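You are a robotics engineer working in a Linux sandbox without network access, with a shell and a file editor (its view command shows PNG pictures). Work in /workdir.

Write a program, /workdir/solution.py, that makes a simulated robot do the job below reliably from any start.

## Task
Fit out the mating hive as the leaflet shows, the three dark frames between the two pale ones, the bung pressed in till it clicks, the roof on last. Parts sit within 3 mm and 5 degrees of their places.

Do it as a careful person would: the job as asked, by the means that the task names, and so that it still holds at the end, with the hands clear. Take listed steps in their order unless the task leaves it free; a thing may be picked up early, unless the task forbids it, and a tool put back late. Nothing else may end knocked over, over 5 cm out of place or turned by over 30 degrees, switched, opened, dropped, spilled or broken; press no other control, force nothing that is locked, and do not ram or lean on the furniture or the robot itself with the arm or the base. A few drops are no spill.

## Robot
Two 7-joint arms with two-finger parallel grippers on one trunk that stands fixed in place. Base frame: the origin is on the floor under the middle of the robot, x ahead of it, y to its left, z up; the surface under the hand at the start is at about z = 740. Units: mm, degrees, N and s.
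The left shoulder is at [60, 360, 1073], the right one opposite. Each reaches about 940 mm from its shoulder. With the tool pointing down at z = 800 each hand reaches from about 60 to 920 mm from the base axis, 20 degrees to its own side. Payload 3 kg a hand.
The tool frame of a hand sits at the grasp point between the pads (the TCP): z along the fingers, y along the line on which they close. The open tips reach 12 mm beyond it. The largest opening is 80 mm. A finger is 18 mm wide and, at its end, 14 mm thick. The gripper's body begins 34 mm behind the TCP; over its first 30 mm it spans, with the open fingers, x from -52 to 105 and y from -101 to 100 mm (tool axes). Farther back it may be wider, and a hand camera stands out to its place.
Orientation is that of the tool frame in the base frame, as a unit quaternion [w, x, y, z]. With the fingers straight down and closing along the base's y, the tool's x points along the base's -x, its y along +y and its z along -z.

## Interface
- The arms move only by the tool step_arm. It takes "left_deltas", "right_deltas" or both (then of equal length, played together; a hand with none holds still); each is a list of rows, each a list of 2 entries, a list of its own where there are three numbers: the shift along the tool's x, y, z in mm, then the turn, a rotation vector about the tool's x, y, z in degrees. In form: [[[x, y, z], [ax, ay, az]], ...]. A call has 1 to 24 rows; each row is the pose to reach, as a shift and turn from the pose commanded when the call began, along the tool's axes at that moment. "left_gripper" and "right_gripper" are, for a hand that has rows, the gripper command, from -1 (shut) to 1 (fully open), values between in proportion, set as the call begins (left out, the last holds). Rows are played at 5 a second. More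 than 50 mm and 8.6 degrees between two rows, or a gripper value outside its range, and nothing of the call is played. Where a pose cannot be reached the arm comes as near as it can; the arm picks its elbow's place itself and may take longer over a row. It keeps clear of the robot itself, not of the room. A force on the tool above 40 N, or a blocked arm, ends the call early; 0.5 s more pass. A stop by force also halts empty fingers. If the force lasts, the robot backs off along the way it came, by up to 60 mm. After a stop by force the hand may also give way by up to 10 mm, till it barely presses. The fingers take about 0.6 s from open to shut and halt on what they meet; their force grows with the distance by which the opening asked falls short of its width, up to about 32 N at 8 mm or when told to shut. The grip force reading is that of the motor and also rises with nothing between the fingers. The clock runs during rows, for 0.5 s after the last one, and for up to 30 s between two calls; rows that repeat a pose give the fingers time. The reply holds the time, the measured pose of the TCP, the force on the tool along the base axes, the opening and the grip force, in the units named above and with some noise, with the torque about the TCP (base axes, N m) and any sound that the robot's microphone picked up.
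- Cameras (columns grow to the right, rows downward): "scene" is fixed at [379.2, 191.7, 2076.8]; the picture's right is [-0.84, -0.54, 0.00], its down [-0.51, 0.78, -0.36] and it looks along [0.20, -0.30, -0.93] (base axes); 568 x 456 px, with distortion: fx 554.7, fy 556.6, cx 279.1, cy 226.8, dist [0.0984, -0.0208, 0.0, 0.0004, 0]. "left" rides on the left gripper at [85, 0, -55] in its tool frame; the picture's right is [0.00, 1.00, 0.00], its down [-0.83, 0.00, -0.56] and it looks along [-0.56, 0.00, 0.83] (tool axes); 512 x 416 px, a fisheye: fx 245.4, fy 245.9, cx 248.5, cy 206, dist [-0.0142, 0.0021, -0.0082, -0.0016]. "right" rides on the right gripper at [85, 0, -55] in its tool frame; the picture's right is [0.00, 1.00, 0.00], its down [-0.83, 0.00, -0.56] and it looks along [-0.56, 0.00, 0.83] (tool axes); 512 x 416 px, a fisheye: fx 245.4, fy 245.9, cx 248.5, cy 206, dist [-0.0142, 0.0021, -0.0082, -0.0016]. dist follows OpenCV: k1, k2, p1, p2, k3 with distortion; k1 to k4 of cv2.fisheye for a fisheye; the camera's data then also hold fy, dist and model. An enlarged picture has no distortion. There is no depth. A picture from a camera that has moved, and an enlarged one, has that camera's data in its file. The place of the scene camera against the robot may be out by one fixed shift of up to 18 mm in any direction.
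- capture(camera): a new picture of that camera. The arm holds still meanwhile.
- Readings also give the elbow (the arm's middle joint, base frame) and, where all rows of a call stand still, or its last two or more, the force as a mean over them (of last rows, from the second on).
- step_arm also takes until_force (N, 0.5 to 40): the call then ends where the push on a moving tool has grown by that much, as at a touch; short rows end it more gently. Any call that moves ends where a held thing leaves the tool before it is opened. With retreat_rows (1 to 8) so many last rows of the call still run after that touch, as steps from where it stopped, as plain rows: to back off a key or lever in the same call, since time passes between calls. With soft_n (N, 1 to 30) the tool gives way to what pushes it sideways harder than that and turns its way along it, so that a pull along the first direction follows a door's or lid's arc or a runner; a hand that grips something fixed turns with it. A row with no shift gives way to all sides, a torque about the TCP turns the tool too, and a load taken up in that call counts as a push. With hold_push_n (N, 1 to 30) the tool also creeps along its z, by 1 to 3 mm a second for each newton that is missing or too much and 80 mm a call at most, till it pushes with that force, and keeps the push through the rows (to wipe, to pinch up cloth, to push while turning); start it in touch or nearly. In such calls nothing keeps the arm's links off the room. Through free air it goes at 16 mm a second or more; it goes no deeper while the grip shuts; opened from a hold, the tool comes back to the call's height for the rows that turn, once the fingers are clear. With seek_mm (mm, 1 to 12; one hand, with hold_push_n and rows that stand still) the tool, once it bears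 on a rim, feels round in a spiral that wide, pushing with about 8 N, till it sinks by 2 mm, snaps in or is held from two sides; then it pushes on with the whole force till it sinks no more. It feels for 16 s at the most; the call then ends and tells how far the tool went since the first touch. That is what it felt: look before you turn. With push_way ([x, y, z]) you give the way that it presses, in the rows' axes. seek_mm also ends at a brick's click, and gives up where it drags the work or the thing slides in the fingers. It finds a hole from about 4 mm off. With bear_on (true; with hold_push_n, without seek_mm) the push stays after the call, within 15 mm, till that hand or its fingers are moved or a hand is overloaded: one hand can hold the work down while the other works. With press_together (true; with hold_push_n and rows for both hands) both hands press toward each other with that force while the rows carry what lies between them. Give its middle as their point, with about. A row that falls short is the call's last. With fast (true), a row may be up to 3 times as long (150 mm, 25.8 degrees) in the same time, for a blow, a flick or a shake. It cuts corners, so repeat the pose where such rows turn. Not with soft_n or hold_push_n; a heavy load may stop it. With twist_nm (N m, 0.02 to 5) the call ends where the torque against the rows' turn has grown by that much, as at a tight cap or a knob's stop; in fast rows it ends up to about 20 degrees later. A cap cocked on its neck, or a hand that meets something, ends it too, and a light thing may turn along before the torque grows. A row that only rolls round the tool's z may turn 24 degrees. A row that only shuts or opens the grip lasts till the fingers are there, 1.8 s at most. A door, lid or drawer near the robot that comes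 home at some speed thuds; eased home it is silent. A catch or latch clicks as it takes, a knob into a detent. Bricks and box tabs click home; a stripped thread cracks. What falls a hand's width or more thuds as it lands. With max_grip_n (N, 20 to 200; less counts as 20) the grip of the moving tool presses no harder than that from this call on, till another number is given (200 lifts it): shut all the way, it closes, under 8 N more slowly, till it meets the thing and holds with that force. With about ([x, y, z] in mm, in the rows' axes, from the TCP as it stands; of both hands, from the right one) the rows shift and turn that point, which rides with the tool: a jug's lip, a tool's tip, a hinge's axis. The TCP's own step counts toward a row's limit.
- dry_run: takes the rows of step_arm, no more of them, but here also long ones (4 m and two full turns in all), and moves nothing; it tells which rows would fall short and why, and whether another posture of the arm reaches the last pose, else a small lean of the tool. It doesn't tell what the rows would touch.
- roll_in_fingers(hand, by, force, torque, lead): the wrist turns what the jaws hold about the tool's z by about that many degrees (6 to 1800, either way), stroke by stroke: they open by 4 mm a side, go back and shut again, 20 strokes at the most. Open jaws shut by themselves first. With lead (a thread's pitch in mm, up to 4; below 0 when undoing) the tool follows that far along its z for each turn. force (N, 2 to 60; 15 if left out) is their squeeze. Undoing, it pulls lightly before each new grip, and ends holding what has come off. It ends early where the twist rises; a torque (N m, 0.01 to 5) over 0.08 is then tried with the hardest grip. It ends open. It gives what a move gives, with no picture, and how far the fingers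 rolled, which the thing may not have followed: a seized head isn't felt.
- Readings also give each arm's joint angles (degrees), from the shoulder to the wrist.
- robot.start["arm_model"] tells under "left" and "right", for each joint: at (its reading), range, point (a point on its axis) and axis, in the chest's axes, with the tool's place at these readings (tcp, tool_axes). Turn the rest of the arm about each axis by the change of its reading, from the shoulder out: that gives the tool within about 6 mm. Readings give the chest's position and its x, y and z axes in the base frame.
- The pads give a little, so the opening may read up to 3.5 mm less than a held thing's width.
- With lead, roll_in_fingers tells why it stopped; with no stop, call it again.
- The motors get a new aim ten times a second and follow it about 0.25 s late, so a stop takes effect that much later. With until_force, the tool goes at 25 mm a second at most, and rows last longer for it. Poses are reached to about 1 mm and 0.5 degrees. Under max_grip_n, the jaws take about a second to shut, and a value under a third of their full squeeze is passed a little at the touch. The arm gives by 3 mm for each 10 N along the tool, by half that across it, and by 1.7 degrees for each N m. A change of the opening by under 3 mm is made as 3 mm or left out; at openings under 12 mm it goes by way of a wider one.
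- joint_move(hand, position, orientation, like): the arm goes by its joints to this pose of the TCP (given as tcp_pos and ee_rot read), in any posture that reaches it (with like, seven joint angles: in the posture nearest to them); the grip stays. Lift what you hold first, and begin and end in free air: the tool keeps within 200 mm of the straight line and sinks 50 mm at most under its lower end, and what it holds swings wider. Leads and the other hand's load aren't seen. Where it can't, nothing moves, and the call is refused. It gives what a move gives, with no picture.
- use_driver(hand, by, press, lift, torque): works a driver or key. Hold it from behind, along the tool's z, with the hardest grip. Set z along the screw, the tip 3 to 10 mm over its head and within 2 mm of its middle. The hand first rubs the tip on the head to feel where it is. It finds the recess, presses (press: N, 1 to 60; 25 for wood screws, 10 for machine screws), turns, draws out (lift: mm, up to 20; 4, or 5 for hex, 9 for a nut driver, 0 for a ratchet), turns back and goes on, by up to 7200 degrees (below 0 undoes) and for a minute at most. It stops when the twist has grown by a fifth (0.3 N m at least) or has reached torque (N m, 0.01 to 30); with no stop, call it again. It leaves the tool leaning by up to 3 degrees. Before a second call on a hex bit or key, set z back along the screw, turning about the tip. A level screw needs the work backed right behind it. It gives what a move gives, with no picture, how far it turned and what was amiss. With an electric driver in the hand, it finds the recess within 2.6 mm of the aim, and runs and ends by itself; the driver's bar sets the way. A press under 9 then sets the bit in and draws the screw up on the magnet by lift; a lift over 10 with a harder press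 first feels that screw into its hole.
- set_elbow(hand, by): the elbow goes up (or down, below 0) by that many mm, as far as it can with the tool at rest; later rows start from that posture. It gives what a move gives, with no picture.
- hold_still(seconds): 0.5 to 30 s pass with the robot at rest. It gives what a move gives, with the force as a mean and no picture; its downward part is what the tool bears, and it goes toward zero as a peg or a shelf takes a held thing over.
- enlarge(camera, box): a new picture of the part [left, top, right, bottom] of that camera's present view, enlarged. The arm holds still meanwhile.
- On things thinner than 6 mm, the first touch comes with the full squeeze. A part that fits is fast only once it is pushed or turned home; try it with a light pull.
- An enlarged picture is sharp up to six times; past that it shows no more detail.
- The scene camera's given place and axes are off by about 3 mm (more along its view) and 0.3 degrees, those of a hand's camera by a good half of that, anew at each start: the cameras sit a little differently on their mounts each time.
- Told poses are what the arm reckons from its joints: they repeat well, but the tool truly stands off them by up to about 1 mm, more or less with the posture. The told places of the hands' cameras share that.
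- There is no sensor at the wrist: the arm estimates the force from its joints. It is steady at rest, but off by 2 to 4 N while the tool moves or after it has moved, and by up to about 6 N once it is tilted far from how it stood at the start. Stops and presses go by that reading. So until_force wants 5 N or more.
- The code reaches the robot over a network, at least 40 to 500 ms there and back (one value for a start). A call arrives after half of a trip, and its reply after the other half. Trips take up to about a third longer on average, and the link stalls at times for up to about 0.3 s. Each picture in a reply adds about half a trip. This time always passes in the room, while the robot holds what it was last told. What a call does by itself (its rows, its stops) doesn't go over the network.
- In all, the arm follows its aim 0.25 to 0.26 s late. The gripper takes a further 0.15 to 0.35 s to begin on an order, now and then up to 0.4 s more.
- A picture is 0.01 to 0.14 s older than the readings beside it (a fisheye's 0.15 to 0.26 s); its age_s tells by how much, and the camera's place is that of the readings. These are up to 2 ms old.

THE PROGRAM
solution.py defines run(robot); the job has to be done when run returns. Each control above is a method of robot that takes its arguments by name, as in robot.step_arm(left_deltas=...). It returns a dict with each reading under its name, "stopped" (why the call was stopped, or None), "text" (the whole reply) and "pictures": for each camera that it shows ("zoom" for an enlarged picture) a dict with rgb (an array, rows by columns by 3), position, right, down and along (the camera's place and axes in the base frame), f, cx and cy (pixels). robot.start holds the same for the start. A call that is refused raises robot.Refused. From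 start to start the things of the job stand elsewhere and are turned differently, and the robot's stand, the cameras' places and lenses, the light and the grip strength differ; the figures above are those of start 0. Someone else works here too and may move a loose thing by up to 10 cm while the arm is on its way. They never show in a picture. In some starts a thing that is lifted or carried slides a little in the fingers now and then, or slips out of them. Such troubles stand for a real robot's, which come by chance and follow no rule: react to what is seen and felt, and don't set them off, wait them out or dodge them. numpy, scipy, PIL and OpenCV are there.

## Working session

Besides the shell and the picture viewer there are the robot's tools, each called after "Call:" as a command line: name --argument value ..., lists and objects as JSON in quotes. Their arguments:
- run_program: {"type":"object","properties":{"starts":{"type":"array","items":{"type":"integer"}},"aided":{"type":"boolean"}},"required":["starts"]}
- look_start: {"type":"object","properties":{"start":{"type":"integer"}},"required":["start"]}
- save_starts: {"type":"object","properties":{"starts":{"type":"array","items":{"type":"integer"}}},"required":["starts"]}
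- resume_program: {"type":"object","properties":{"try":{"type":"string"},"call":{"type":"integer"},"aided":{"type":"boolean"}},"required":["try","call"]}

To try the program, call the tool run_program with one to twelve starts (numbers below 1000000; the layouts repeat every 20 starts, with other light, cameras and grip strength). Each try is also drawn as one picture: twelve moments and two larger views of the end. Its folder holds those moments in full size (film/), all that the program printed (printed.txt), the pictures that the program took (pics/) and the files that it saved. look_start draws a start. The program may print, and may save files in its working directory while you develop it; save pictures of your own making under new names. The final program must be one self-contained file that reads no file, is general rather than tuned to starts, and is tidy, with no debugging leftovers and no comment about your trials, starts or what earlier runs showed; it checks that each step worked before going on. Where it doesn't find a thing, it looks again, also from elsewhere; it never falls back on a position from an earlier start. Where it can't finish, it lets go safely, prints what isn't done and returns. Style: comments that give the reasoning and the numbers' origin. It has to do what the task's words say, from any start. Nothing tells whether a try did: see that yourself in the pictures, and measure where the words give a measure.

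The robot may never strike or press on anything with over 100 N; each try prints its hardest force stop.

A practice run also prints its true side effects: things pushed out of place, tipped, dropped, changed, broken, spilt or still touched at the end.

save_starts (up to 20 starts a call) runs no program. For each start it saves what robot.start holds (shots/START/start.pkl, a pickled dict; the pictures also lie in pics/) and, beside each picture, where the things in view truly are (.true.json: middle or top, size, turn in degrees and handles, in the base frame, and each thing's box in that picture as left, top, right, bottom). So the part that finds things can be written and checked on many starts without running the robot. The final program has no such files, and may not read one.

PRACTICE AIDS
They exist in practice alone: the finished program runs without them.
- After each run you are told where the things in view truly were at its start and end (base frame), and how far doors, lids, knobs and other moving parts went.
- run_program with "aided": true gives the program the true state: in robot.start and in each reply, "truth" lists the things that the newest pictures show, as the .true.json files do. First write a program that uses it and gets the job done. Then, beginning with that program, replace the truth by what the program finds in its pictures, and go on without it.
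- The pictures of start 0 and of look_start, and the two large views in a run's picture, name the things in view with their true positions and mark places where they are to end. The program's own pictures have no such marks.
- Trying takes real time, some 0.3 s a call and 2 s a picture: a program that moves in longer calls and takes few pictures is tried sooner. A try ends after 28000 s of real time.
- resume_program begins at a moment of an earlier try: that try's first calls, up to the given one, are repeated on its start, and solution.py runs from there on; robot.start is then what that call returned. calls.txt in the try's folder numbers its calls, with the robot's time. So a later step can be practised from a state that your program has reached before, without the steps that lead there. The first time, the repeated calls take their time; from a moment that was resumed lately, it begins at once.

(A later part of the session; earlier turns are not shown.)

```bash
cd /workdir && sed -n 1,330p solution.py
```

```text
"""Fits out the mating hive in the leaflet's order: queen excluder, feeder, the two pale frames in
the end notches, the three dark ones between them, crown board, bung (pressed till it clicks), roof.

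Each part is known by its shape. The hand cameras find it by its tint and measure it by fitting its
edges. Before a part is lowered, one picture shows both it and the hive, so that the camera's own
errors cancel. It is felt down to its seat, let go, and measured again before the next step begins.
A part that has been moved or has fallen is looked for anew and taken as it lies.

Units are millimetres, degrees and newtons, in the robot's base frame.
"""
import collections
import contextlib
import copy
import functools
import itertools

import cv2
import numpy as np
from scipy.ndimage import gaussian_filter
from scipy.spatial.transform import Rotation

TABLE = 740.0  # height of the bench, as the robot's description gives it
WALL = 665.0  # the least y of the wall on the left, as the scene camera shows it
UP = np.array([0.0, 0.0, 1.0])


class Trouble(Exception):
    """A step did not go as planned. It is tried again once the parts given here have been found."""

    def __init__(self, words, *lost):
        super().__init__(words)
        self.lost = lost


class Stuck(Exception):
    """The job can't be finished."""


# ---------------------------------------------------------------- geometry
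# A pose is a 4 x 4 matrix. A box is the matrix that maps the cube [-1, 1]^3 onto it.

def motion(six):
    """Pose(s) from a shift (mm) and a rotation vector (degrees)."""
    six = np.asarray(six, float)
    out = np.zeros(six.shape[:-1] + (4, 4))
    out[..., :3, :3] = Rotation.from_rotvec(six[..., 3:], degrees=True).as_matrix()
    out[..., :3, 3], out[..., 3, 3] = six[..., :3], 1
    return out


def six_of(pose):
    return np.r_[pose[:3, 3], Rotation.from_matrix(pose[:3, :3]).as_rotvec(degrees=True)]


def at(x=0.0, y=0.0, z=0.0, yaw=0.0):
    return motion([x, y, z, 0, 0, yaw])


def roll(angle):
    return motion([0, 0, 0, angle, 0, 0])


def pitch(angle):
    return motion([0, 0, 0, 0, angle, 0])


def tilt(pose):
    """Degrees by which a pose's z axis is off the upright."""
    return np.degrees(np.arccos(np.clip(pose[2, 2], -1, 1)))


def heading(pose):
    return np.degrees(np.arctan2(-pose[0, 1], pose[1, 1]))


def inv(pose):
    return np.linalg.inv(pose)


def apply(pose, points):
    return points @ np.swapaxes(pose[..., :3, :3], -1, -2) + pose[..., None, :3, 3]


def around(pivot, six):
    """The motion(s) `six`, made about the pivot's origin and axes."""
    return pivot @ motion(six) @ inv(pivot)


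def apart(a, b):
    """Distance (mm) and angle (degrees) between two poses."""
    six = six_of(inv(a) @ b)
    return np.linalg.norm(six[:3]), np.linalg.norm(six[3:])


def box(xs, ys, zs):
    """A box from its spans along the axes; a single number h stands for -h to h."""
    spans = np.array([s if np.ndim(s) else (-s, s) for s in (xs, ys, zs)], float)
    return at(*spans.mean(1)) @ np.diag(np.r_[np.ptp(spans, axis=1) / 2, 1])


def grown(boxes, by):
    out = np.array(boxes).reshape(-1, 4, 4)
    out[:, :3, :3] *= 1 + by / np.linalg.norm(out[:, :3, :3], axis=1, keepdims=True)
    return out


def gap(some, others, far=10.0):
    """Least clearance between two sets of boxes (separating axes), up to `far`; below 0 they overlap."""
    between = some[:, None, :3, 3] - others[None, :, :3, 3]
    extent = np.abs(some[:, None, :3, :3]).sum(3) + np.abs(others[None, :, :3, :3]).sum(3)
    i, j = np.nonzero((np.abs(between) - extent).max(2) < far)
    a, b = some[i, :3, :3].swapaxes(1, 2), others[j, :3, :3].swapaxes(1, 2)
    axes = np.concatenate([a, b, np.cross(a[:, :, None], b[:, None]).reshape(-1, 9, 3)], 1)
    lengths = np.linalg.norm(axes, axis=2)
    axes = (axes / np.maximum(lengths, 1e-6)[..., None]).swapaxes(1, 2)
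    room = np.abs(between[i, j, None] @ axes).sum(1) - np.abs(a @ axes).sum(1) - np.abs(b @ axes).sum(1)
    return np.where(lengths > 1e-6, room, -np.inf).max(1).min(initial=far)


def first_hit(starts, ways, boxes):
    """How many times its way each ray goes till it is in one of the boxes; inf if it never is."""
    to_cube = inv(boxes)
    start, way = apply(to_cube, starts), ways @ to_cube[:, :3, :3].swapaxes(1, 2)
    way[np.abs(way) < 1e-9] = 1e-9
    a, b = (-1 - start) / way, (1 - start) / way
    enter, leave = np.maximum(np.minimum(a, b).max(2), 0), np.maximum(a, b).min(2)
    return np.where(leave > enter, enter, np.inf).min(0, initial=np.inf)


def ground(point, boxes):
    """The height of the highest of the boxes on the upright line through the point."""
    return point[2] + 300 - first_hit(point[None] + 300 * UP, -UP[None], boxes)[0]


CORNERS = np.array(list(itertools.product((-1.0, 1.0), repeat=3)))


def loop(points):
    return [(points[i - 1], points[i]) for i in range(len(points))]


def rectangle(hx, hy, z):
    return loop([(-hx, -hy, z), (hx, -hy, z), (hx, hy, z), (-hx, hy, z)])


def circle(radius, z):
    return loop([(radius * np.cos(a), radius * np.sin(a), z) for a in np.arange(48) * np.pi / 24])


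def box_edges(*boxes):
    pairs = [(i, j) for i in range(8) for j in range(i) if np.abs(CORNERS[i] - CORNERS[j]).sum() == 2]
    return [(c[i], c[j]) for c in apply(np.array(boxes), CORNERS) for i, j in pairs]


def lattice(spans, counts):
    axes = [np.linspace(-s, s, n) if n > 1 else [0.0] for s, n in zip(spans, counts)]
    return np.stack(np.meshgrid(*axes, indexing='ij'), -1).reshape(-1, len(axes))


def patches(boxes, size):
    """The boxes' faces cut into patches: their middles, and their normals times their areas."""
    points, areas = [], []
    for one, axis, side in itertools.product(boxes, np.eye(3), (-1, 1)):
        sides = 2 * np.linalg.norm(one[:3, :3], axis=0)
        counts = np.where(axis, 1, np.ceil(sides / size)).astype(int)
        points.append(apply(one, lattice(1 - 1 / counts, counts) + side * axis))
        areas += [2 * side * one[:3, :3] @ axis * sides.prod() / (sides @ axis) ** 2 / counts.prod()] * counts.prod()
    return np.concatenate(points), np.array(areas)


def along(edges, spacing):
    """Evenly spread points on the edges, the step from each to the next, and its edge's number."""
    points, steps, numbers = [], [], []
    for k, (a, b) in enumerate(np.array(edges, float)):
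        n = max(1, round(np.linalg.norm(b - a) / spacing))
        points.append(a + (np.arange(n)[:, None] + 0.5) / n * (b - a))
        steps.append(np.tile((b - a) / n, (n, 1)))
        numbers += [k] * n
    return np.concatenate(points), np.concatenate(steps), np.array(numbers)


# ---------------------------------------------------------------- the kit
# Sizes were measured in enlarged pictures from several sides. Each origin is the middle of
# the thing's underside, with z up as it stands in the finished hive.

class Shape:
    """edges: what a picture shows of it. boxes: its bulk. tint: log(R/G), log(B/G) and log
    brightness against the picture's median, then their spreads. face: lines on a surface of
    that tint; border: lines just beside that surface. turns: yaws under which it is the same.
    holds: where to take it as it stands; spares: where else, once it has fallen. rests: rolls
    at which it can be put down on the bench. mouth: its height over its seat when it meets the
    narrow place that it has to enter. plain: whether it is of one colour all over."""

    lies = (0, 90, 180)

    def __init__(self, name, edges, boxes, tint=None, face=(), border=(), turns=(0, 180), holds=(), spares=(),
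                 rests=(0,), mouth=0.0, plain=True, screens=None, hull=None):
        self.name, self.boxes, self.tint, self.plain = name, np.array(boxes), tint, plain
        self.turns, self.holds, self.spares, self.rests, self.mouth = turns, holds, spares, rests, mouth
        self.screens = grown(screens or boxes, 0.3)
        self.sampled = along(edges, 0.5)
        self.corners = apply(self.boxes, CORNERS).reshape(-1, 3)
        self.radius = np.linalg.norm(self.corners[:, :2], axis=1).max()
        self.height = self.corners[:, 2].max()
        self.skin = patches(hull or boxes, self.radius / 5)
        self.middle = at(z=(self.skin[0][:, 2].min() + self.height) / 2)
        if tint:
            self.face, self.border = (along(lines, self.radius / 16)[0] for lines in (face, border))

    def contour(self, eye):
        return self.sampled

    def lying(self, angle):
        """Its pose on the bench at that roll, with its middle over the origin."""
        pose = roll(angle) @ inv(self.middle)
        return at(z=TABLE - apply(pose, self.corners)[:, 2].min()) @ pose

    def comes_to(self, angle):
        """The roll at which it comes to rest when it is let go at that one."""
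        return min(self.lies, key=lambda rest: abs(rest - angle))

    def loaded(self, boxes):
        """The same shape, partly hidden by what has been put into it."""
        other = copy.copy(self)
        other.boxes = np.concatenate([self.boxes, *boxes])
        return other


class Knob(Shape):
    """The bung's head is a drum with rounded edges, so its outline depends on the view."""
    drum, fillet, half, stem = 15.9, 1.1, 7.5, 11.3
    rimmed = False  # the near face's rim shows a tilt well, but is too blunt an edge for fine work
    lies = (0, 48, 90, 180)  # on its stem, on the rims of stem and head, on its side, on its top

    def contour(self, eye):
        ways, middle = np.array(circle(1, 0))[:, 0, :2], self.middle[2, 3]
        slope = np.arctan2(self.drum - ways @ eye[:2], abs(eye[2] - middle))  # of the surface's normal
        radius = self.drum + self.fillet * (np.cos(slope) - 1)
        toward = np.sign(eye[2] - middle)
        z = middle + toward * ((self.half - self.fillet) * np.sign(slope) + self.fillet * np.sin(slope))
        rim = circle(self.drum - 0.6, middle + toward * (self.half - 0.3)) * self.rimmed
        stem = circle(self.stem, 0) if eye[2] < 0 else []
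        points, steps, numbers = along(loop(np.c_[ways * radius[:, None], z]) + rim + stem, 0.25)
        return points, steps, numbers // 4


class Hold:
    """A rib to pinch. pose: the middle of its top, with x along the rib and z out of it. Then its
    thickness, the openings with which to come over it and to leave it, and how deep the fingertips
    go. slides, leans and rolls are the choices of Grip; swing is the depth of the roll's axis."""

    def __init__(self, pose, width, opening, release, depth, slides=(0,), leans=range(-45, 46, 5), rolls=(0,),
                 swing=0.0, cost=0.0):
        self.pose, self.width, self.opening, self.release = pose, width, opening, release
        self.depth, self.swing, self.cost = depth, swing, cost
        self.choices = list(itertools.product((0, 180), leans, slides, np.arange(depth, min(depth - 1, 7), -3), rolls))


def both(*numbers):
    return [0] + [sign * n for n in numbers for sign in (-1, 1)]


def leaning_hold(pose, width):
    """A plate that leans is taken with the tool more upright than itself; the jaws then right it."""
    return Hold(pose, width, width + 10, width + 6, 16, slides=both(25, 50), leans=both(15, 30, 45),
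                rolls=both(10, 20, 30, 40), swing=50, cost=10)


ANY_LEAN = both(15, 30, 37, 45, 52, 60)
FLOOR, LEDGE, RIM, ROOF_SEAT = 20.0, 143.0, 150.0, 138.0  # heights in the hive body
NOTCHES, SLOT = [-99.0 + 34.0 * k for k in range(5)], 60.5  # along its x; +x is the feeder's end
FRAME_TOP = at(z=110, yaw=90)
# Beside an end notch there are only 11 and 13 mm for a 14 mm finger. There a frame is held by
# its top 6 mm and let go with its lugs in the notch and the fingertips just over the ledge.
FINGERTIP_HOLD, FINGERTIP_GAP = Hold(FRAME_TOP, 16, 21, 21, 6, cost=25), 8.0


def hive_shape():
    cx, cy = 118.15, 56.15  # half sizes of the cavity
    landing = box((-89.5, 9.5), (-98, -74), (5, 15))  # the walls stand on 5 mm feet
    edges = rectangle(136, 74, RIM) + rectangle(127.2, 68.2, RIM) + rectangle(cx, cy, FLOOR)
    edges += rectangle(136, 74, 5) + [(a, b) for a, b in box_edges(landing) if a[2] == b[2] == 15]
    boxes = [box(136, 74, (0, FLOOR)), landing]
    cuts = [(x - 8.85, x + 8.85, 67.15) for x in NOTCHES] + [(SLOT - 3.25, SLOT + 3.25, 61.15)]
    teeth = np.reshape([-cx] + [x for cut in cuts for x in cut[:2]] + [cx], (-1, 2))
    for s in (-1, 1):
        edges += [((s * cx, -cy, LEDGE), (s * cx, cy, LEDGE))]
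        edges += [((x, s * 74, 5), (x, s * 74, RIM)) for x in (-136, 136)]
        edges += [((a, s * cy, LEDGE), (b, s * cy, LEDGE)) for a, b in teeth]
        edges += [((x, s * cy, LEDGE), (x, s * cut[2], LEDGE)) for cut in cuts for x in cut[:2]]
        edges += [((x, s * cy, LEDGE), (x, s * cy, FLOOR)) for x in cuts[-1][:2]]
        boxes += [box(136, (s * 68.2, s * 74), (0, RIM)), box((s * cx, s * 136), 74, (0, LEDGE)),
                  box((s * 127.2, s * 136), 74, (0, RIM))]
    # What lies in the notches shows, so the notched walls hide nothing above 138.
    walls, low_walls = ([box(136, (s * cy, s * 74), (0, top)) for s in (-1, 1)] for top in (LEDGE, 138))
    return Shape('hive body', edges, boxes + walls, (-0.33, 0.07, 0.35, 0.15, 0.08, 0.25), rectangle(131.5, 71, RIM),
                 rectangle(143, 81, RIM) + rectangle(108, 46, RIM), turns=(0,), plain=False, screens=boxes + low_walls)


def frame_shape(name, tint):
    boxes = [box(7.85, 65.7, (100.2, 109.8)), box(7.85, 52, (0, 100))]
    face = [((x, -63, 110), (x, 63, 110)) for x in (-4, 4)]
    border = rectangle(14, 72, 110) + [((-6, y, 110), (6, y, 110)) for y in (-70, -73, 70, 73)]
    # The body's long edges lie in the holder or in shade, so they are left out.
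    edges = box_edges(boxes[0]) + [(a, b) for a, b in box_edges(boxes[1]) if a[1] == b[1]]
    holds = [Hold(FRAME_TOP, 16, 26, 20, 16, both(20)), Hold(FRAME_TOP, 16, 20, 20, 13, cost=8)]
    spares = [FINGERTIP_HOLD, leaning_hold(FRAME_TOP, 16), leaning_hold(roll(180) @ at(yaw=90), 16)]
    spares += [Hold(at(0, s * 65.7, 105) @ roll(-90 * s), 9.6, 22, 20, 12, both(8), ANY_LEAN, cost=20) for s in (-1, 1)]
    # On end it stands on a lug and on a corner of its body.
    return Shape(name, edges, boxes, tint, face, border, holds=holds, spares=spares, rests=(0, 82.2), mouth=12)


def excluder_shape():
    boxes, top = [box(2.5, 60, (0, 121))], at(z=121, yaw=90)
    # Fallen against something, it is taken by a side: one fingertip goes under that edge, the other onto its face.
    sides = [Hold(at(0, s * 60, 60.5) @ roll(-90 * s) @ at(yaw=90), 5, 10, 13, 21, both(20, 45), both(15, 30, 45),
                  both(35, 45, 55), 15, cost=15) for s in (-1, 1)]
    return Shape('queen excluder', box_edges(*boxes), boxes, (0.7, -0.17, 0.05, 0.15, 0.08, 0.25),
                 [((0, -58, 121), (0, 58, 121))], rectangle(8, 66, 121), holds=[Hold(top, 5, 18, 13, 17, both(20))],
                 spares=[leaning_hold(top, 5), *sides], rests=(), mouth=LEDGE - FLOOR)


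def feeder_shape():
    x, y, top = 23.7, 52.7, 117.6  # 48 x 106 x 118, less the rounding of its edges
    edges = box_edges(box(x, y, (0.3, top))) + rectangle(21.5, 50.6, top)
    edges += [((-21.5, side, top), (21.5, side, top)) for side in (-2.8, 2.8)]
    boxes = [box(x, y, (0.3, top - 30)), box(x, 2.5, (0.3, top))]
    for s in (-1, 1):
        boxes += [box((s * 21.5, s * x), y, (0.3, top)), box(x, (s * 50.6, s * y), (0.3, top))]
    face = rectangle(22.7, 51.7, top) + [((-20, 0, top), (20, 0, top))]
```

```bash
cd /workdir && sed -n 331,690p solution.py
```

```text
    holds = [Hold(at(z=top), 5, 24, 16, 17), Hold(at(z=top, yaw=90), 48, 66, 62, 22, both(20), cost=10)]
    spares = [Hold(at(z=top), 5, 24, 16, 17, both(7, 14), ANY_LEAN, both(10, 20), 10, cost=15)]
    for angle, half in ((0, top / 2), (90, y), (180, top / 2), (270, y)):  # across its body, from each narrow side
        side = at(z=top / 2) @ roll(angle) @ at(z=half, yaw=90)
        spares.append(Hold(side, 48, 68, 62, 25, both(35), ANY_LEAN, both(15), 20, cost=10))
    return Shape('feeder', edges, boxes, (-0.35, -0.5, 0.25, 0.18, 0.15, 0.35), face, rectangle(30, 59, top),
                 holds=holds, spares=spares, rests=(0, 90), mouth=LEDGE - FLOOR, hull=[box(x, y, (0, top))])


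def board_shape():
    boxes = [box(126, 67, (0, 7))] + [box((x - 5.6, x + 5.6), 44.8, (7, 22.8)) for x in (-50, 50)]
    return Shape('crown board', box_edges(*boxes) + circle(12.4, 7), boxes,
                 (0.18, -0.36, 0.45, 0.06, 0.07, 0.22), rectangle(120, 61, 7), rectangle(134, 75, 7),
                 holds=[Hold(at(x, 0, 23, 90), 11.5, 30, 22, 13) for x in (-50, 50)], mouth=RIM - LEDGE)


def bung_shape():
    boxes = [at(yaw=a) @ box(11, 11, (6, 21)) for a in (0, 30, 60)] + [box(7.8, 7.8, (0, 6))]
    holds, under = ([Hold(side @ at(yaw=a), 31, 48, 40, 12, leans=leans) for a in range(0, 180, 30)]
                    for side, leans in ((at(z=21), range(-45, 46, 5)), (at(z=6) @ roll(180), ANY_LEAN)))
    # Let go at 20 degrees it rocks upright, and at 105 onto its side.
    return Knob('bung', circle(16, 21), boxes, (0.5, -0.55, 0.4, 0.12, 0.2, 0.3), circle(10, 21), circle(24, 21),
                turns=range(0, 360, 30), holds=holds, spares=under, rests=(0, 20, 90, 105, 180), mouth=6,
                hull=[box(14, 14, (6, 21))])


def roof_shape():
    boxes = [box(145.6, 83.7, (0.2, 34)), box(146.2, 84.4, (34, 40.1)), box(39.3, 8.6, (41.7, 65))]
    edges = [(a, b) for a, b in box_edges(boxes[0]) if min(a[2], b[2]) < 1] + box_edges(*boxes[1:])
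    return Shape('roof', edges, boxes, (0.0, 0.0, 0.5, 0.08, 0.08, 0.25), rectangle(140, 78, 40),
                 rectangle(154, 92, 40), mouth=RIM - ROOF_SEAT, plain=False,
                 holds=[Hold(at(z=66), 18, 38, 28, 20, both(15), rolls=both(5, 10), swing=8)])


def leaflet_shape():
    """A card that leans back by 30 degrees; it is only an obstacle."""
    card = at(0, -96, 0) @ motion([0, 0, 0, -30, 0, 0]) @ at(z=152) @ motion([0, 0, 0, 90, 0, 0])
    lines = [apply(card, np.array(rectangle(210 + m, 152 + m, 0))) for m in (0, -8, 10)]
    return Shape('leaflet', lines[0], [card @ box(210, 152, (-2, 0))], (0.07, -0.08, 0.55, 0.07, 0.07, 0.3),
                 lines[1], lines[2], turns=(0,), plain=False)


def finger_shape():
    """The outlines of the two dark pads at the full opening, in the tool's frame."""
    edges = []
    for s in (-1, 1):
        edges += [((9, s * 49.5, 8.4), (9, s * 49.5, -4.6)), ((8, s * 48, -5.6), (-7, s * 48, -5.6))]
    return Shape('fingers', edges, [box(20, 100, (-100, -40))], plain=False)


HIVE, EXCLUDER, FEEDER, BOARD = hive_shape(), excluder_shape(), feeder_shape(), board_shape()
PALE = frame_shape('pale frame', (0.18, -0.36, 0.6, 0.07, 0.09, 0.25))
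DARK = frame_shape('dark frame', (0.36, -0.34, -0.03, 0.07, 0.09, 0.3))
BUNG, ROOF, LEAFLET, FINGERS = bung_shape(), roof_shape(), leaflet_shape(), finger_shape()
RACK = Shape('frame holder', rectangle(129, 70, 24), [box(129, 70, (0, 24))])
RACKED, RACK_FLOOR = (EXCLUDER, PALE, DARK), 10.0  # what comes in the holder, and how high it stands there


def hand_boxes(opening):
    """The hand's bulk in the tool's frame: camera (2), rear block, wrist, body (2), fingers (6)."""
    boxes = [box((28, 115), 15, (-83, -56)), box((78, 115), 15, (-83, -50)), box((-52, -28), 25, (-83, -46)),
             box(48, 48, (-200, -100)), box(31, 101, (-100, -42)), box(21, 101, (-100, -34))]
    for s in (-1, 1):
        for z0, z1, thick in ((-6, 12, 14.3), (-14, -6, 20), (-34, -14, 27)):
            boxes.append(box(9, (s * opening / 2, s * (opening / 2 + thick)), (z0, z1)))
    return np.array(boxes)


# ---------------------------------------------------------------- seeing

GAMMA = 2.2  # of ordinary sRGB pictures
BENCH_HUE = (0.19, -0.25)  # log(R/G) and log(B/G) of the bench under the light for which the tints are given


def pick_up(image, uv):
    """Interpolated values of an image at a 2-d array of places; zero outside it."""
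    return cv2.remap(image, np.asarray(uv, np.float32), None, cv2.INTER_LINEAR)


class View:
    """An enlarged (pinhole) picture, in which shapes are found by tint and fitted by their edges."""

    def __init__(self, picture, camera, cast, hands):
        self.eye, self.axes, self.hands = camera[:3, 3], camera[:3, :3].T, hands
        self.f, self.centre = picture['f'], np.array([picture['cx'], picture['cy']])
        self.light = cv2.GaussianBlur(picture['rgb'].astype(np.float32) ** GAMMA, (0, 0), 0.7)
        self.image = self.light ** (1 / GAMMA)
        self.size = np.array(self.image.shape[1::-1])
        # Edge direction as a doubled angle, so that clutter of all directions cancels. It
        # grows only slowly with the contrast: faint edges count too, but strong ones win.
        gx, gy = (cv2.Sobel(self.image, -1, a, 1 - a, scale=1 / 8) for a in (1, 0))
        xx, yy, xy = (gx * gx).sum(2), (gy * gy).sum(2), (gx * gy).sum(2)
        self.grain = np.dstack([xx - yy, 2 * xy]) / (xx + yy + 40)[..., None] ** 0.8
        log = np.log(self.image + 5)
        green = log[..., 1]
        self.colour = np.dstack([log[..., [0, 2]] - green[..., None] - cast, green - np.median(green)])

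    def balance(self):
        """Takes out the camera's colour cast, which shows on the bare strip of bench next to the robot."""
        uv = self.project(lattice((125, 650, 0), (26, 131, 1)) + (375, -50, TABLE))
        cast = np.median(pick_up(self.colour, uv[None, self.inside(uv, 1)])[0, :, :2], axis=0) - BENCH_HUE
        self.colour[..., :2] -= cast
        return cast

    def project(self, points):
        local = (points - self.eye) @ self.axes.T
        return self.f * local[..., :2] / np.maximum(local[..., 2:], 1.0) + self.centre

    def inside(self, uv, margin):
        return ((uv > margin) & (uv < self.size - 1 - margin)).all(-1)

    def outline(self, shape, pose, blockers, count):
        """Up to `count` visible points of the shape's edges, evenly spread in the picture:
        their places on the shape, their normals in the picture, their spacing and the visible
        length of the edge that each is on (pixels)."""
        local, steps, edge = shape.contour(apply(inv(pose), self.eye[None])[0])
        points = apply(pose, local)
        uv = self.project(points)
        step = self.project(apply(pose, local + steps)) - uv
        length = np.linalg.norm(step, axis=1) * self.inside(uv, 5)
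        spacing = max(2.5, length.sum() / count)
        i = np.flatnonzero(np.diff(np.cumsum(length) // spacing, prepend=0))
        if len(i):
            screens = np.concatenate([pose @ grown(shape.boxes, -0.02), blockers])
            i = i[first_hit(points[i], self.eye - points[i], screens) > 1]
        lengths = spacing * np.bincount(edge[i])[edge[i]]
        return local[i], step[i, ::-1] * [1, -1] / length[i, None], spacing, lengths

    def search(self, shape, pose, pivot, spans, blockers):
        """The pose on a grid of motions (+-spans about the pivot) that best lies on edges."""
        points, normals, _, lengths = self.outline(shape, pose, blockers, 400)
        if len(points) < 12:
            return pose
        # A thin part's short ends must have about as much say as its long sides.
        direction = np.c_[normals[:, 0] ** 2 - normals[:, 1] ** 2, 2 * normals.prod(1)] / (lengths + 20)[:, None]
        here = apply(pose, points)
        moved = self.project(apply(around(pivot, np.eye(6)), here)) - self.project(here)
        # How many pixels the edges move across themselves over each span decides its steps.
        pixels = np.asarray(spans) * np.percentile(np.abs((moved * normals).sum(2)), 97, axis=1)
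        stride = 1.5
        while np.prod(2 * np.ceil(pixels / stride) + 1) > 4000:
            stride *= 1.15
        counts = 2 * np.ceil(pixels / stride).astype(int) + 1
        poses = around(pivot, lattice(spans, counts)) @ pose
        grain = cv2.GaussianBlur(self.grain * self.beside(shape)[..., None], (0, 0), stride / 2.5)
        best = poses[np.einsum('pnk,nk->p', pick_up(grain, self.project(apply(poses, points))), direction).argmax()]
        if stride > 2.5:
            return self.search(shape, best, pivot, 3 * np.asarray(spans) / counts, blockers)
        return best

    def edges_near(self, shape, uv, normals, reach):
        """For each point, the offset (in normals) of a near, strong edge; nan if there is none."""
        s = np.arange(-reach - 1, reach + 1.1, 0.5)
        line = uv[:, None] + normals[:, None] * s[:, None]
        tangent = normals[:, None, ::-1] * [1, -1]
        # The lens blurs light, not grey levels; in those a bright thing would look too large.
        profile = sum(pick_up(self.light, line + k * tangent) for k in (-1.5, 0, 1.5)) / 3
        profile /= GAMMA * (profile.mean(1, keepdims=True) + 100) ** (1 - 1 / GAMMA)
        slope = np.linalg.norm(profile[:, 2:] - profile[:, :-2], axis=2)
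        a, b, c = slope[:, :-2], slope[:, 1:-1], slope[:, 2:]
        offset = s[2:-2] + 0.25 * (a - c) / np.minimum(a - 2 * b + c, -1e-6)
        merit = (((b >= a) & (b > c) & (b > 4)) * np.sqrt(b) * np.exp(-(s[2:-2] / reach) ** 2)
                 * pick_up(self.beside(shape), line[:, 2:-2]))
        rows, best = np.arange(len(uv)), merit.argmax(1)
        return np.where(merit[rows, best] > 0, offset[rows, best], np.nan)

    def misfit(self, shape, pose, pivot, blockers, reach):
        """For each point of the outline: the offset of the edge found near it, how motions about
        the pivot change that, the point's normal, its spacing and how far it is to be trusted."""
        points, normals, spacing, lengths = self.outline(shape, pose, blockers, 900)
        here = apply(pose, points)
        uv = self.project(here)
        # The unit of doubt: a pixel of blur, and 0.35 mm for the shape's rounded edges.
        unit = np.minimum(np.hypot(1, 0.35 * self.f / np.linalg.norm(here - self.eye, axis=1)), 2)[:, None]
        offset = self.edges_near(shape, uv, normals * unit, reach) if len(uv) else lengths
        moved = self.project(apply(around(pivot, 0.01 * np.eye(6)), here)) - uv
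        trust = spacing / (2 + 0.04 * lengths)  # however long an edge is, it may be 0.2 units off
        return offset, 100 * (moved * normals / unit).sum(2).T, normals, np.full(len(uv), spacing), trust

    @functools.lru_cache(maxsize=8)
    def tinted(self, shape, slack=(1, 1, 1)):
        """How much each pixel has of the shape's tint, from 0 to 1."""
        misfit = (((self.colour - shape.tint[:3]) / shape.tint[3:] / slack) ** 2).sum(2)
        return np.exp(-0.5 * misfit).astype(np.float32)

    def beside(self, shape):
        """Where a shape's edges can be: one of a single colour has that hue on one side of each."""
        if not shape.plain:
            return np.ones(self.image.shape[:2], np.float32)
        return cv2.dilate(np.clip(2 * self.tinted(shape, (2.5, 2.5, np.inf)) - 0.3, 0, 1), np.ones((5, 5)))

    def tint_score(self, shape, poses):
        """The tint on the shape's face less that beside it, for each of a stack of poses."""
        face, border = (pick_up(self.tinted(shape), self.project(apply(poses, p))).mean(1)
                        for p in (shape.face, shape.border))
        return face - 0.6 * border

    def candidates(self, shape, floor, count):
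        """Where the shape's tint suggests that it stands upright, at the given height."""
        cell = 3.0
        xs, ys = np.arange(150, 1150, cell), np.arange(-900, 700, cell)  # the bench
        level = np.full((len(ys), len(xs)), floor + shape.face[:, 2].mean())
        flat = pick_up(self.tinted(shape), self.project(np.dstack([*np.meshgrid(xs, ys), level])))
        best, best_yaw = np.full(flat.shape, -1.0, np.float32), np.zeros(flat.shape)
        n = int(np.linalg.norm(shape.border[:, :2], axis=1).max() / cell) + 2
        for yaw in np.arange(0, 360 / max(len(shape.turns), 2), max(3, 240 / shape.radius)):
            kernel = np.zeros((2 * n + 1, 2 * n + 1), np.float32)
            for points, weight in ((shape.face, 1.0), (shape.border, -0.6)):
                i = np.rint(apply(at(yaw=yaw), points)[:, :2] / cell).astype(int) + n
                np.add.at(kernel, (i[:, 1], i[:, 0]), weight / len(points))
            score = cv2.filter2D(flat, -1, kernel, borderType=cv2.BORDER_CONSTANT)
            best_yaw[score > best] = yaw
            best = np.maximum(best, score)
        peaks = np.argwhere((best == cv2.dilate(best, np.ones((9, 9)))) & (best > max(0.08, 0.4 * best.max())))
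        peaks = sorted(map(tuple, peaks), key=lambda p: -best[p])[:count]
        return [at(xs[column], ys[row], floor, best_yaw[row, column]) for row, column in peaks]

    def find(self, shape, floor, blockers, count):
        """Sightings of the shape anywhere on the bench, as (merit, pose)."""
        sightings = []
        span = 2 + shape.radius / 25  # how far off the tint alone may put it
        for pose in self.candidates(shape, floor, count):
            for turn in (0,) if 180 in shape.turns else (0, 180):
                guess = pose @ at(yaw=turn)
                pivot = at(*apply(guess, shape.corners).mean(0))
                spans = (span, span, 0, 0, 0, 0 if isinstance(shape, Knob) else 3)
                rough, sigmas = self.search(shape, guess, pivot, spans, blockers), (8, 8, 1, 0.3, 0.3, 8)
                fitted, support, evidence = refine([(self, blockers)], shape, rough, guess, pivot, sigmas)
                tint = self.tint_score(shape, fitted[None])[0]
                if support > 0.35 and tint > 0.12 and evidence > 0:
                    sightings.append((tint * support * np.sqrt(evidence), fitted))
        return sightings


def refine(sights, shape, pose, expected, pivot, sigmas):
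    """Robust least squares on the edges in one or more (view, blockers), drawn to the expected
    pose by `sigmas` (about the pivot). Returns the pose, the share of edges found for the
    direction that has the fewest, and the length of edge found less that missed (pixels)."""
    weights = np.asarray(sigmas, float) ** -2
    for reach in (4, 3, 2, 2, 2):
        misfits = [view.misfit(shape, pose, pivot, blockers, reach) for view, blockers in sights]
        offset, slopes, normals, spacing, trust = map(np.concatenate, zip(*misfits))
        if len(offset) < 12:
            return pose, 0.0, 0.0
        seen, error = ~np.isnan(offset), np.nan_to_num(offset)
        off = six_of(inv(pivot) @ pose @ inv(expected) @ pivot)
        step = np.zeros(6)
        for _ in range(3):
            w = seen * trust / (1 + ((error - slopes @ step) / (0.25 * reach)) ** 2)
            step = np.linalg.solve(slopes.T * w @ slopes + np.diag(weights), slopes.T * w @ error - weights * off)
        pose = around(pivot, step) @ pose
    good = seen & (np.abs(error - slopes @ step) < 1.1)
    across = (normals @ [[1, 0.7, 0, -0.7], [0, 0.7, 1, 0.7]]) ** 4
    return pose, ((good @ across + 0.5) / (across.sum(0) + 2)).min(), spacing @ np.where(good, 1, -0.7)


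def stain(hue, shape):
    """From 0 to 1: whether a hue differs from the bench's in the way that the shape's does.
    Shade makes a hue deeper or paler but hardly changes that way, so it holds on every face."""
    own = complex(*np.subtract(shape.tint[:2], BENCH_HUE))
    ratio = (hue[..., 0] - BENCH_HUE[0] + 1j * (hue[..., 1] - BENCH_HUE[1])) / own
    return np.clip(4 * ratio.real - 1.5, 0, 1) * np.clip(4 - 6 * np.abs(np.angle(ratio)), 0, 1)


class Silhouette:
    """Where a view shows a shape's hue that the things known to be like it don't account for."""

    def __init__(self, view, shape, blockers, alike):
        self.view, size = view, tuple(view.size)
        uv = np.dstack(np.meshgrid(*(np.arange(1.5, n, 4) for n in size)))
        rays = np.dstack([(uv - view.centre) / view.f, np.ones(uv.shape[:2])]) @ view.axes
        depth, like = (first_hit(view.eye[None], rays.reshape(-1, 3), boxes).reshape(uv.shape[:2]).clip(0, 1e4)
                       for boxes in (blockers, grown(alike, 3)))
        self.depth, like = (cv2.resize(np.float32(m), size, interpolation=cv2.INTER_NEAREST) for m in (depth, like))
        vote = 2 * stain(view.colour, shape) - 1
        self.vote = cv2.GaussianBlur(np.where(like < 1e4, np.minimum(vote, 0), vote).astype(np.float32), (0, 0), 1)

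    def votes(self, points):
        """For a 2-d array of points: +1 where the shape shows, -1 where it can't be, 0 if hidden."""
        uv = self.view.project(points)
        depth = (points - self.view.eye) @ self.view.axes[2]
        return pick_up(self.vote, uv) * (depth < pick_up(self.depth, uv) + 6)

    def cover(self, shape, poses):
        """The sum of the votes over the outline that the shape has at each pose (pixels)."""
        points, areas = shape.skin
        ways = apply(inv(poses), self.view.eye[None]) - points
        facing = np.maximum((ways * areas).sum(2), 0) / np.linalg.norm(ways, axis=2) ** 3
        return self.view.f ** 2 * (self.votes(apply(poses, points)) * facing).sum(1)


def blob(silhouettes, shape, near, taboo):
    """A list with the middle of the biggest lump of space that has the shape's hue in all the pictures."""
    grid = (lattice((402, 402, 100), (135, 135, 21)) + (*near[:2], TABLE + 106)).reshape(-1, 21, 3)
    votes = np.array([s.votes(grid) for s in silhouettes])
    filled = (votes.min(0) > -0.3) & (votes.sum(0) > 1.3)
    filled[filled] = first_hit(grid[filled], 0 * grid[filled], taboo) > 0
    blur = shape.radius / np.array([15, 15, 25])  # in cells, which are 6 x 6 x 10 mm
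    mass = gaussian_filter(filled.reshape(135, 135, 21).astype(float), blur, mode='constant')
    return [grid.reshape(-1, 3)[mass.argmax()]] if filled.sum() > 3 else []


def turned_over(shape, pose):
    """The four poses with about the same silhouette; y and z are a part's two long sides."""
    return [pose @ around(shape.middle, (0, 0, 0, angle, 0, 0)) for angle in (0, 90, 180, 270)]


def tumble(silhouettes, shape, middle, count=5):
    """The best poses, at any tilt, to fill the silhouettes: random ones climb in ever smaller
    steps, and the worst drop out."""
    random, to_foot = np.random.default_rng(0), inv(shape.middle)

    def merit(poses):
        poses[:, 2, 3] += np.maximum(TABLE - apply(poses @ to_foot, shape.corners)[..., 2].min(1), 0)
        return sum(s.cover(shape, poses @ to_foot) for s in silhouettes)

    poses = at(*middle) @ motion(np.c_[np.zeros((600, 3)), Rotation.random(600, random).as_rotvec(degrees=True)])
    merits = merit(poses)
    for size in np.geomspace(14, 1, 90):
        steps = random.normal(0, size, (len(poses), 6)) * (random.random((len(poses), 6)) < 0.4)
        tried = poses @ motion(steps * np.repeat([shape.radius / 70, 1], 3))
        tried_merits = merit(tried)
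        poses[tried_merits > merits], merits = tried[tried_merits > merits], np.maximum(merits, tried_merits)
        keep = np.argsort(-merits)[:max(40, int(0.95 * len(poses)))]
        poses, merits = poses[keep], merits[keep]
    best = []
    for pose in poses:
        if all(np.abs(pose[:3, :3].T @ p[:3, :3]).max(0).min() < 0.985 or apart(pose, p)[0] > 8 for p in best):
            best.append(pose)
    return [pose @ to_foot for pose in best[:count]]


# ---------------------------------------------------------------- a hand

GUARD = 8.0  # N: over the 2 to 4 N by which the force reads wrong while the tool moves
DOWN = pitch(180)


class Hand:
    """pose: the tool as measured. aim: the tool as last commanded, which rows refer to."""

    def __init__(self, robot, side):
        start = robot.start
        self.robot, self.side, self.sign = robot, side, 1 if side == 'left' else -1
        self.other, self.held, self.grip, self.clicks = None, None, None, 0
        self.read(start)
        self.aim = self.pose
        self.shoulder = np.array(start['chest position']) + start['arm_model'][side]['point'][1]
        self.lens = start['pictures'][side]
        camera = at(*self.lens['position'])
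        camera[:3, :3] = np.transpose([self.lens[k] for k in ('right', 'down', 'along')])
        self.mount, self.cast = inv(self.pose) @ camera, np.zeros(2, np.float32)

    def call(self, control, **arguments):
        try:
            return getattr(self.robot, control)(**arguments)
        except self.robot.Refused as refusal:
            raise Trouble(f'{control} was refused: {refusal}') from refusal

    def read(self, reply):
```

```bash
cd /workdir && sed -n 691,1020p solution.py
```

```text
        w, x, y, z = reply[self.side + '_ee_rot']
        self.pose = at(*reply[self.side + '_tcp_pos'])
        self.pose[:3, :3] = Rotation.from_quat([x, y, z, w]).as_matrix()
        self.width, self.joints = reply[self.side + '_grip_width'], reply[self.side + '_joint angles']
        self.clicks += 'snap' in reply['text'] or 'click' in reply['text']

    # ------------------------------------------------------------ reach

    def bearing(self, pose):
        x, y = pose[:2, 3] - self.shoulder[:2]
        return np.degrees(np.arctan2(y, x))

    def twist(self, pose):
        """About how far the last joint stands from the middle of its range (+-164 degrees)."""
        return (heading(pose) - self.bearing(pose) + 45 * self.sign + 180) % 360 - 180

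    def wrist(self, pose):
        """By the arm's model the wrist lies 207 mm behind the tool and 88 mm to the shoulder's side."""
        behind = pose[:3, 3] - 207 * pose[:3, 2]
        way = self.shoulder - behind
        way -= way @ pose[:3, 2] * pose[:3, 2]
        return behind + 88 * way / np.linalg.norm(way)

    def span(self, pose):
        return np.linalg.norm(self.wrist(pose) - self.shoulder)

    def slack(self, pose):
        """Millimetres of reach to spare; the span can be 212 to 719 mm, and a margin is kept."""
        span = self.span(pose)
        return min(705 - span, span - 260, 3 * (159 - abs(self.twist(pose))))

    def nearer(self, pose, by):
        """The pose drawn level toward the shoulder, though no nearer to it than 450 mm."""
        way = self.shoulder[:2] - pose[:2, 3]
        distance = np.linalg.norm(way)
        return at(*(way / distance * np.clip(min(by, distance - 450), 0, None))) @ pose

    def reachable(self, pose):
        return self.nearer(pose, self.span(pose) - 708)

    def between(self, a, b, step):
        """Rows from a to b that turn the way that keeps the last joint in its range."""
        ha, hb = (self.twist(p) + self.bearing(p) - 45 * self.sign for p in (a, b))
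        tilt_a, tilt_b = (inv(at(*p[:3, 3], h)) @ p for p, h in ((a, ha), (b, hb)))
        tip, shift = six_of(inv(tilt_a) @ tilt_b), b[:3, 3] - a[:3, 3]
        turn = abs(hb - ha) + np.linalg.norm(tip)
        n = int(max(np.linalg.norm(shift) / step, turn / min(8, step / 3))) + 1
        return [at(*(a[:3, 3] + t * shift), ha + t * (hb - ha)) @ tilt_a @ motion(t * tip)
                for t in np.arange(1, n + 1) / n]

    def route(self, goals, step):
        return [self.reachable(p) for a, b in zip([self.aim, *goals], goals) for p in self.between(a, b, step)]

    def rows(self, poses):
        return {self.side + '_deltas': [six_of(inv(self.aim) @ p).reshape(2, 3).tolist() for p in poses]}

    def can_go(self, *goals):
        """Asks the robot; slack() knows nothing of the joints that limit a far leaning tool."""
        legs = [self.between(a, b, 35) for a, b in zip([self.aim, *goals], goals)]
        count = 24 // len(legs)  # a call has 24 rows at the most
        poses = [self.reachable(leg[i]) for leg in legs for i in np.linspace(0, len(leg) - 1, count).astype(int)]
        return 'fall short' not in self.call('dry_run', **self.rows(poses))['text']

    # ------------------------------------------------------------ moving

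    def play(self, poses, opening=None, **options):
        """Runs the rows; True if something stopped them."""
        if opening is not None:
            options[self.side + '_gripper'] = opening / 40 - 1
        for i in range(0, len(poses), 20):  # 20 rows turn by less than half a circle
            reply = self.call('step_arm', **self.rows(poses[i:i + 20]), **options)
            self.read(reply)
            self.aim = self.pose if reply['stopped'] else poses[i:i + 20][-1]
            if self.held and self.width < 0.4 * self.grip.hold.width:
                raise Trouble(f'the {self.let_go().shape.name} slipped out of the fingers')
            if reply['stopped']:
                return True
        return False

    def move(self, *goals, step=35.0, opening=None, **options):
        """Goes through the goals and rests there; anything in the way is a Trouble."""
        poses = self.route(goals, step)
        if self.play(poses + poses[-1:], opening, **options):
            raise Trouble(f'the {self.side} hand met something')
        if np.any(np.greater(apart(self.pose, self.aim), (10, 4))):
            raise Trouble(f'the {self.side} hand fell short')

    def sweep(self, *goals, opening):
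        """A long move. Near the shoulder the upper arm bends back, and if the first joint is still
        turned inward from earlier work, the left elbow swings out to the wall: there the hand goes
        by stages, and the elbow is raised after each."""
        poses, done = self.route(goals, 35), 0
        for i in range(len(poses) % 3, len(poses), 3):
            near = np.linalg.norm(poses[i][:2, 3] - self.shoulder[:2]) < 450
            if near and self.side == 'left' and self.joints[0] > 20:
                self.move(*poses[done:i + 1], opening=opening)
                self.read(self.call('set_elbow', hand=self.side, by=300))
                done = i + 1
        self.move(*poses[done:], opening=opening)

    def unwind(self):
        """A far leaning grip can leave the upper arm or the forearm rolled right over. Straight
        rows would then swing the elbow out into the wall, so the arm goes back by its joints."""
        if max(abs(self.joints[2]), abs(self.joints[4])) > 85:
            self.move(at(z=max(0.0, TABLE + 400 - self.aim[2, 3])) @ self.aim)
            goal = self.reachable(at(*self.aim[:2, 3], TABLE + 400) @ DOWN)
            with contextlib.suppress(Trouble):  # if it is refused, rows have to do
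                self.read(self.call('joint_move', hand=self.side, position=goal[:3, 3].tolist(),
                                    orientation=[0, 0, 1, 0], like=[0, -15, 0, 120, 0, 70, 0]))
                self.aim = self.pose

    def push(self, shift, step, force=GUARD):
        """A straight move that ends at a touch; True if it did."""
        return self.play(self.between(self.aim, at(*shift) @ self.aim, step), until_force=force)

    def ease(self, point, goal, offsets):
        """Brings a frame that rides with the tool toward the goal, by way of the given offsets.
        Friction leaves the tool some tenths of a millimetre off its aim, so each step makes up for
        the mean of what the earlier ones lacked. The wrist sticks within 0.3 degrees and jumps if
        it is urged, so small angles are left as they are."""
        before = offsets[0]
        for count, offset in enumerate(offsets, 1):
            error = six_of(inv(self.pose @ point) @ at(*before) @ goal)
            error *= np.r_[1 / count, 1 / count, 1, (np.abs(error[3:]) > (0.5, 0.5, 0.2)) / count]
            self.move(at(*(offset - before)) @ self.aim @ around(point, error), step=4, until_force=GUARD)
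            before = offset

    def open(self, opening):
        self.play([self.aim], opening)

    def let_go(self):
        part, self.held = self.held, None
        part.attach(None)
        return part

    def withdraw(self):
        """Back along the fingers, slowly while they are still beside what they held."""
        self.move(self.aim @ at(z=-20), step=7)
        self.move(self.aim @ at(z=-50))

    # ------------------------------------------------------------ its camera

    def look(self, points=None, window=(-1.05, -1.0, 1.05, 0.8)):
        """A picture of as much of the points as lies in the window (tangents of the angles off
        the camera's axis); the default is all that the lens takes in beside the hand's body."""
        low, high = np.reshape(window, (2, 2))
        if points is not None:
            local = apply(inv(self.pose @ self.mount), points)
            xy = local[:, :2] / np.maximum(local[:, 2:], 1.0)
            low, high = np.clip([xy.min(0) - 0.07, xy.max(0) + 0.07], low, high)
        # The enlargement is the square round the box, so a flat box names its middle row.
        half = max(0.25, (high - low).max() / 2)
        ends = (low + high) / 2 + [[-half, 0], [half, 0]]
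        r = np.linalg.norm(ends, axis=1, keepdims=True)
        (left, a), (right, b) = [self.lens['cx'], self.lens['cy']] + self.lens['f'] * ends * np.arctan(r) / r
        area = [int(left), int((a + b) / 2) - 2, int(right), int((a + b) / 2) + 2]
        picture = self.call('enlarge', camera=self.side, box=area)['pictures']['zoom']
        fingers = grown(hand_boxes(self.width)[4:], 0.5)
        hands = np.concatenate([self.pose @ fingers, self.other.pose @ hand_boxes(self.other.width)])
        return View(picture, self.pose @ self.mount, self.cast, hands)

    def calibrate(self):
        """Two pictures of the bench, far and near, which also serve to learn the camera. It sits a
        few millimetres off its told place; the open fingers show how."""
        far = self.look(window=(-0.72, -0.4, 0.72, 0.8))
        clear = self.pose @ FINGERS.boxes
        found = far.search(FINGERS, self.pose, self.pose, (5, 5, 5, 0, 0, 0), clear)
        found, support, _ = refine([(far, clear)], FINGERS, found, self.pose, self.pose, (5, 5, 5, 0.01, 0.01, 0.01))
        if support > 0.5:
            self.mount = at(*(inv(found) @ self.pose)[:3, 3]) @ self.mount
        near = self.look(window=(-0.85, -1.0, 0.85, 0.45))
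        cast = near.balance()
        self.cast = self.cast + cast
        far.colour[..., :2] -= cast
        return far, near


# ---------------------------------------------------------------- what is where

ROOM = np.array([box((150, 1150), 900, (TABLE - 50, TABLE)), box((0, 1150), (WALL, 900), (TABLE, 2000))])  # bench, wall
KIT = {HIVE: 1, BOARD: 1, ROOF: 1, FEEDER: 1, EXCLUDER: 1, BUNG: 1, DARK: 3, PALE: 2}
# The share of a part's edges that must show: for fine work, to prove that it is there, and to bear
# out what is known already.
GOOD, PLAIN, FAINT = 0.6, 0.45, 0.25


class Rider:
    """Has a pose that goes along with its anchor (a hand or a part), if it has one."""

    def __init__(self, anchor, local):
        self.anchor, self.local = anchor, local

    @property
    def pose(self):
        return self.anchor.pose @ self.local if self.anchor else self.local


class Place(Rider):
    """Where a part is to go. mouth: as in Shape, 0 on the open bench. press: how far below the
    seat the tool is aimed, so that the part is sure to bear on it."""

    def __init__(self, anchor, local, mouth=0.0, press=1.5):
        super().__init__(anchor, local)
        self.mouth, self.press = mouth, press

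    def moved(self, by):
        return Place(self.anchor, self.local @ by, self.mouth, self.press)

    def seat(self, part):
        """Of the ways round in which the part fits here, the one nearest to how it is."""
        return min((self.pose @ at(yaw=t) for t in part.shape.turns), key=lambda p: apart(p, part.pose)[1])


class Part(Rider):
    """A thing and where it is believed to be. home: where it last stood as it should. penalty: what
    speaks against grips that failed. blind: a tool pose from which it has just shown too little of itself."""

    def __init__(self, shape, pose):
        super().__init__(None, pose)
        self.shape, self.home, self.penalty, self.blind = shape, None, collections.Counter(), None

    def put(self, pose):
        self.local = inv(self.anchor.pose) @ pose if self.anchor else pose

    def attach(self, anchor):
        pose, self.anchor = self.pose, anchor
        self.put(pose)

    def upright(self):
        return tilt(self.pose) < 3

    def corners(self):
        return apply(self.pose, self.shape.corners)

    def middle(self):
        return (self.pose @ self.shape.middle)[:3, 3]

    def peak(self):
        return (self.pose @ at(z=self.shape.height))[:3, 3]

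    def base(self):
        return self.anchor.base() if isinstance(self.anchor, Part) else self


class Scene:
    """The things on the bench, and how pictures correct what is believed of them."""

    def __init__(self):
        self.parts = []

    def every(self, *shapes):
        return [p for p in self.parts if p.shape in shapes]

    def missing(self):
        return [shape for shape, count in KIT.items() if len(self.every(shape)) < count]

    def riders(self, part):
        return [p for p in self.parts if p is not part and p.base() is part]

    def neighbours(self, part):
        """What stands in the holder within two slots of the part."""
        return [p for p in self.every(*RACKED)
                if p is not part and not p.anchor and np.linalg.norm(p.middle() - part.middle()) < 110]

    def bulk(self, *but):
        return np.concatenate([ROOM] + [p.pose @ p.shape.boxes for p in self.parts if p not in but])

    def top(self, *but):
        """A height that clears everything but the leaflet."""
        return max([TABLE + RIM] + [p.corners()[:, 2].max() for p in self.parts
                                    if p not in but and p.shape is not LEAFLET]) + 22

    def blockers(self, view, *but):
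        return np.concatenate([view.hands] + [p.pose @ p.shape.screens for p in self.parts if p not in but])

    def sight(self, view, part):
        """The part's shape with what rides on it, and whatever else may hide it."""
        riders = self.riders(part)
        shape = part.shape.loaded([inv(part.pose) @ p.pose @ p.shape.screens for p in riders])
        return shape, self.blockers(view, part, *riders)

    def vacant(self, shape, pose, *but):
        """Whether a shape can be there without standing inside something else."""
        return gap(pose @ shape.boxes, self.bulk(*but, *self.every(LEAFLET, RACK))) > -5

    def settle(self, part):
        """A single picture tells height and tilt poorly, but a loose part has to rest on the bench
        or the holder: it gets the height that is near, and no tilt if it has hardly any."""
        lowest = min(part.corners(), key=lambda corner: corner[2])
        floors = [0]
        for rack in self.every(RACK):
            if np.all(np.abs(apply(inv(rack.pose), lowest[None])[0, :2]) < RACK.corners[-1, :2]):
                floors = [RACK_FLOOR, RACK.height]
        floor = TABLE + min(floors, key=lambda z: abs(TABLE + z - lowest[2]))
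        if not part.anchor and abs(floor - lowest[2]) < 7:
            upright = at(*part.peak()[:2], floor, heading(part.pose))
            part.put(upright if part.upright() else at(z=floor - lowest[2]) @ part.pose)

    # ------------------------------------------------------------ the first look

    def discover(self, views):
        """Adds what is still missing of the kit, from the best sightings."""
        for shape in self.missing():
            floor = TABLE + RACK_FLOOR * (shape in RACKED)
            sightings = [s for view in views for s in view.find(shape, floor, self.blockers(view), KIT[shape] + 3)]
            for _, pose in sorted(sightings, key=lambda s: -s[0]):
                if shape in self.missing() and self.vacant(shape, pose):
                    self.parts.append(Part(shape, pose))
        if not self.missing():
            racked = [p.pose for p in self.every(*RACKED)]
            self.parts.append(Part(RACK, at(*np.mean(racked, axis=0)[:2, 3], TABLE, heading(racked[-1]))))

    def discover_leaflet(self, views):
        """The leaflet stands at the back and faces the robot."""
        pose = at(900, -100, TABLE, -90)
        for spans, counts in (((500, 200, 40), (51, 21, 9)), ((20, 20, 8), (11, 11, 9))):
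            poses = pose @ np.array([at(x, y, 0, yaw) for x, y, yaw in lattice(spans, counts)])
            score = sum(view.tint_score(LEAFLET, poses) for view in views)
            pose = poses[score.argmax()]
        if score.max() > 0.15:
            self.parts.append(Part(LEAFLET, pose))
            for view in views:
                self.fit(view, self.parts[-1], [[(15, 15, 0, 0, 0, 3)]], (10, 10, 1, 0.3, 0.3, 3))

    # ------------------------------------------------------------ a part that is about where it was

    def fit(self, view, part, chains, sigmas, least=PLAIN):
        """Corrects a part's pose from a picture; False if it isn't about where it was. A chain is
        a run of searches; the chains compete, unless one leaves no doubt."""
        shape, blockers = self.sight(view, part)
```

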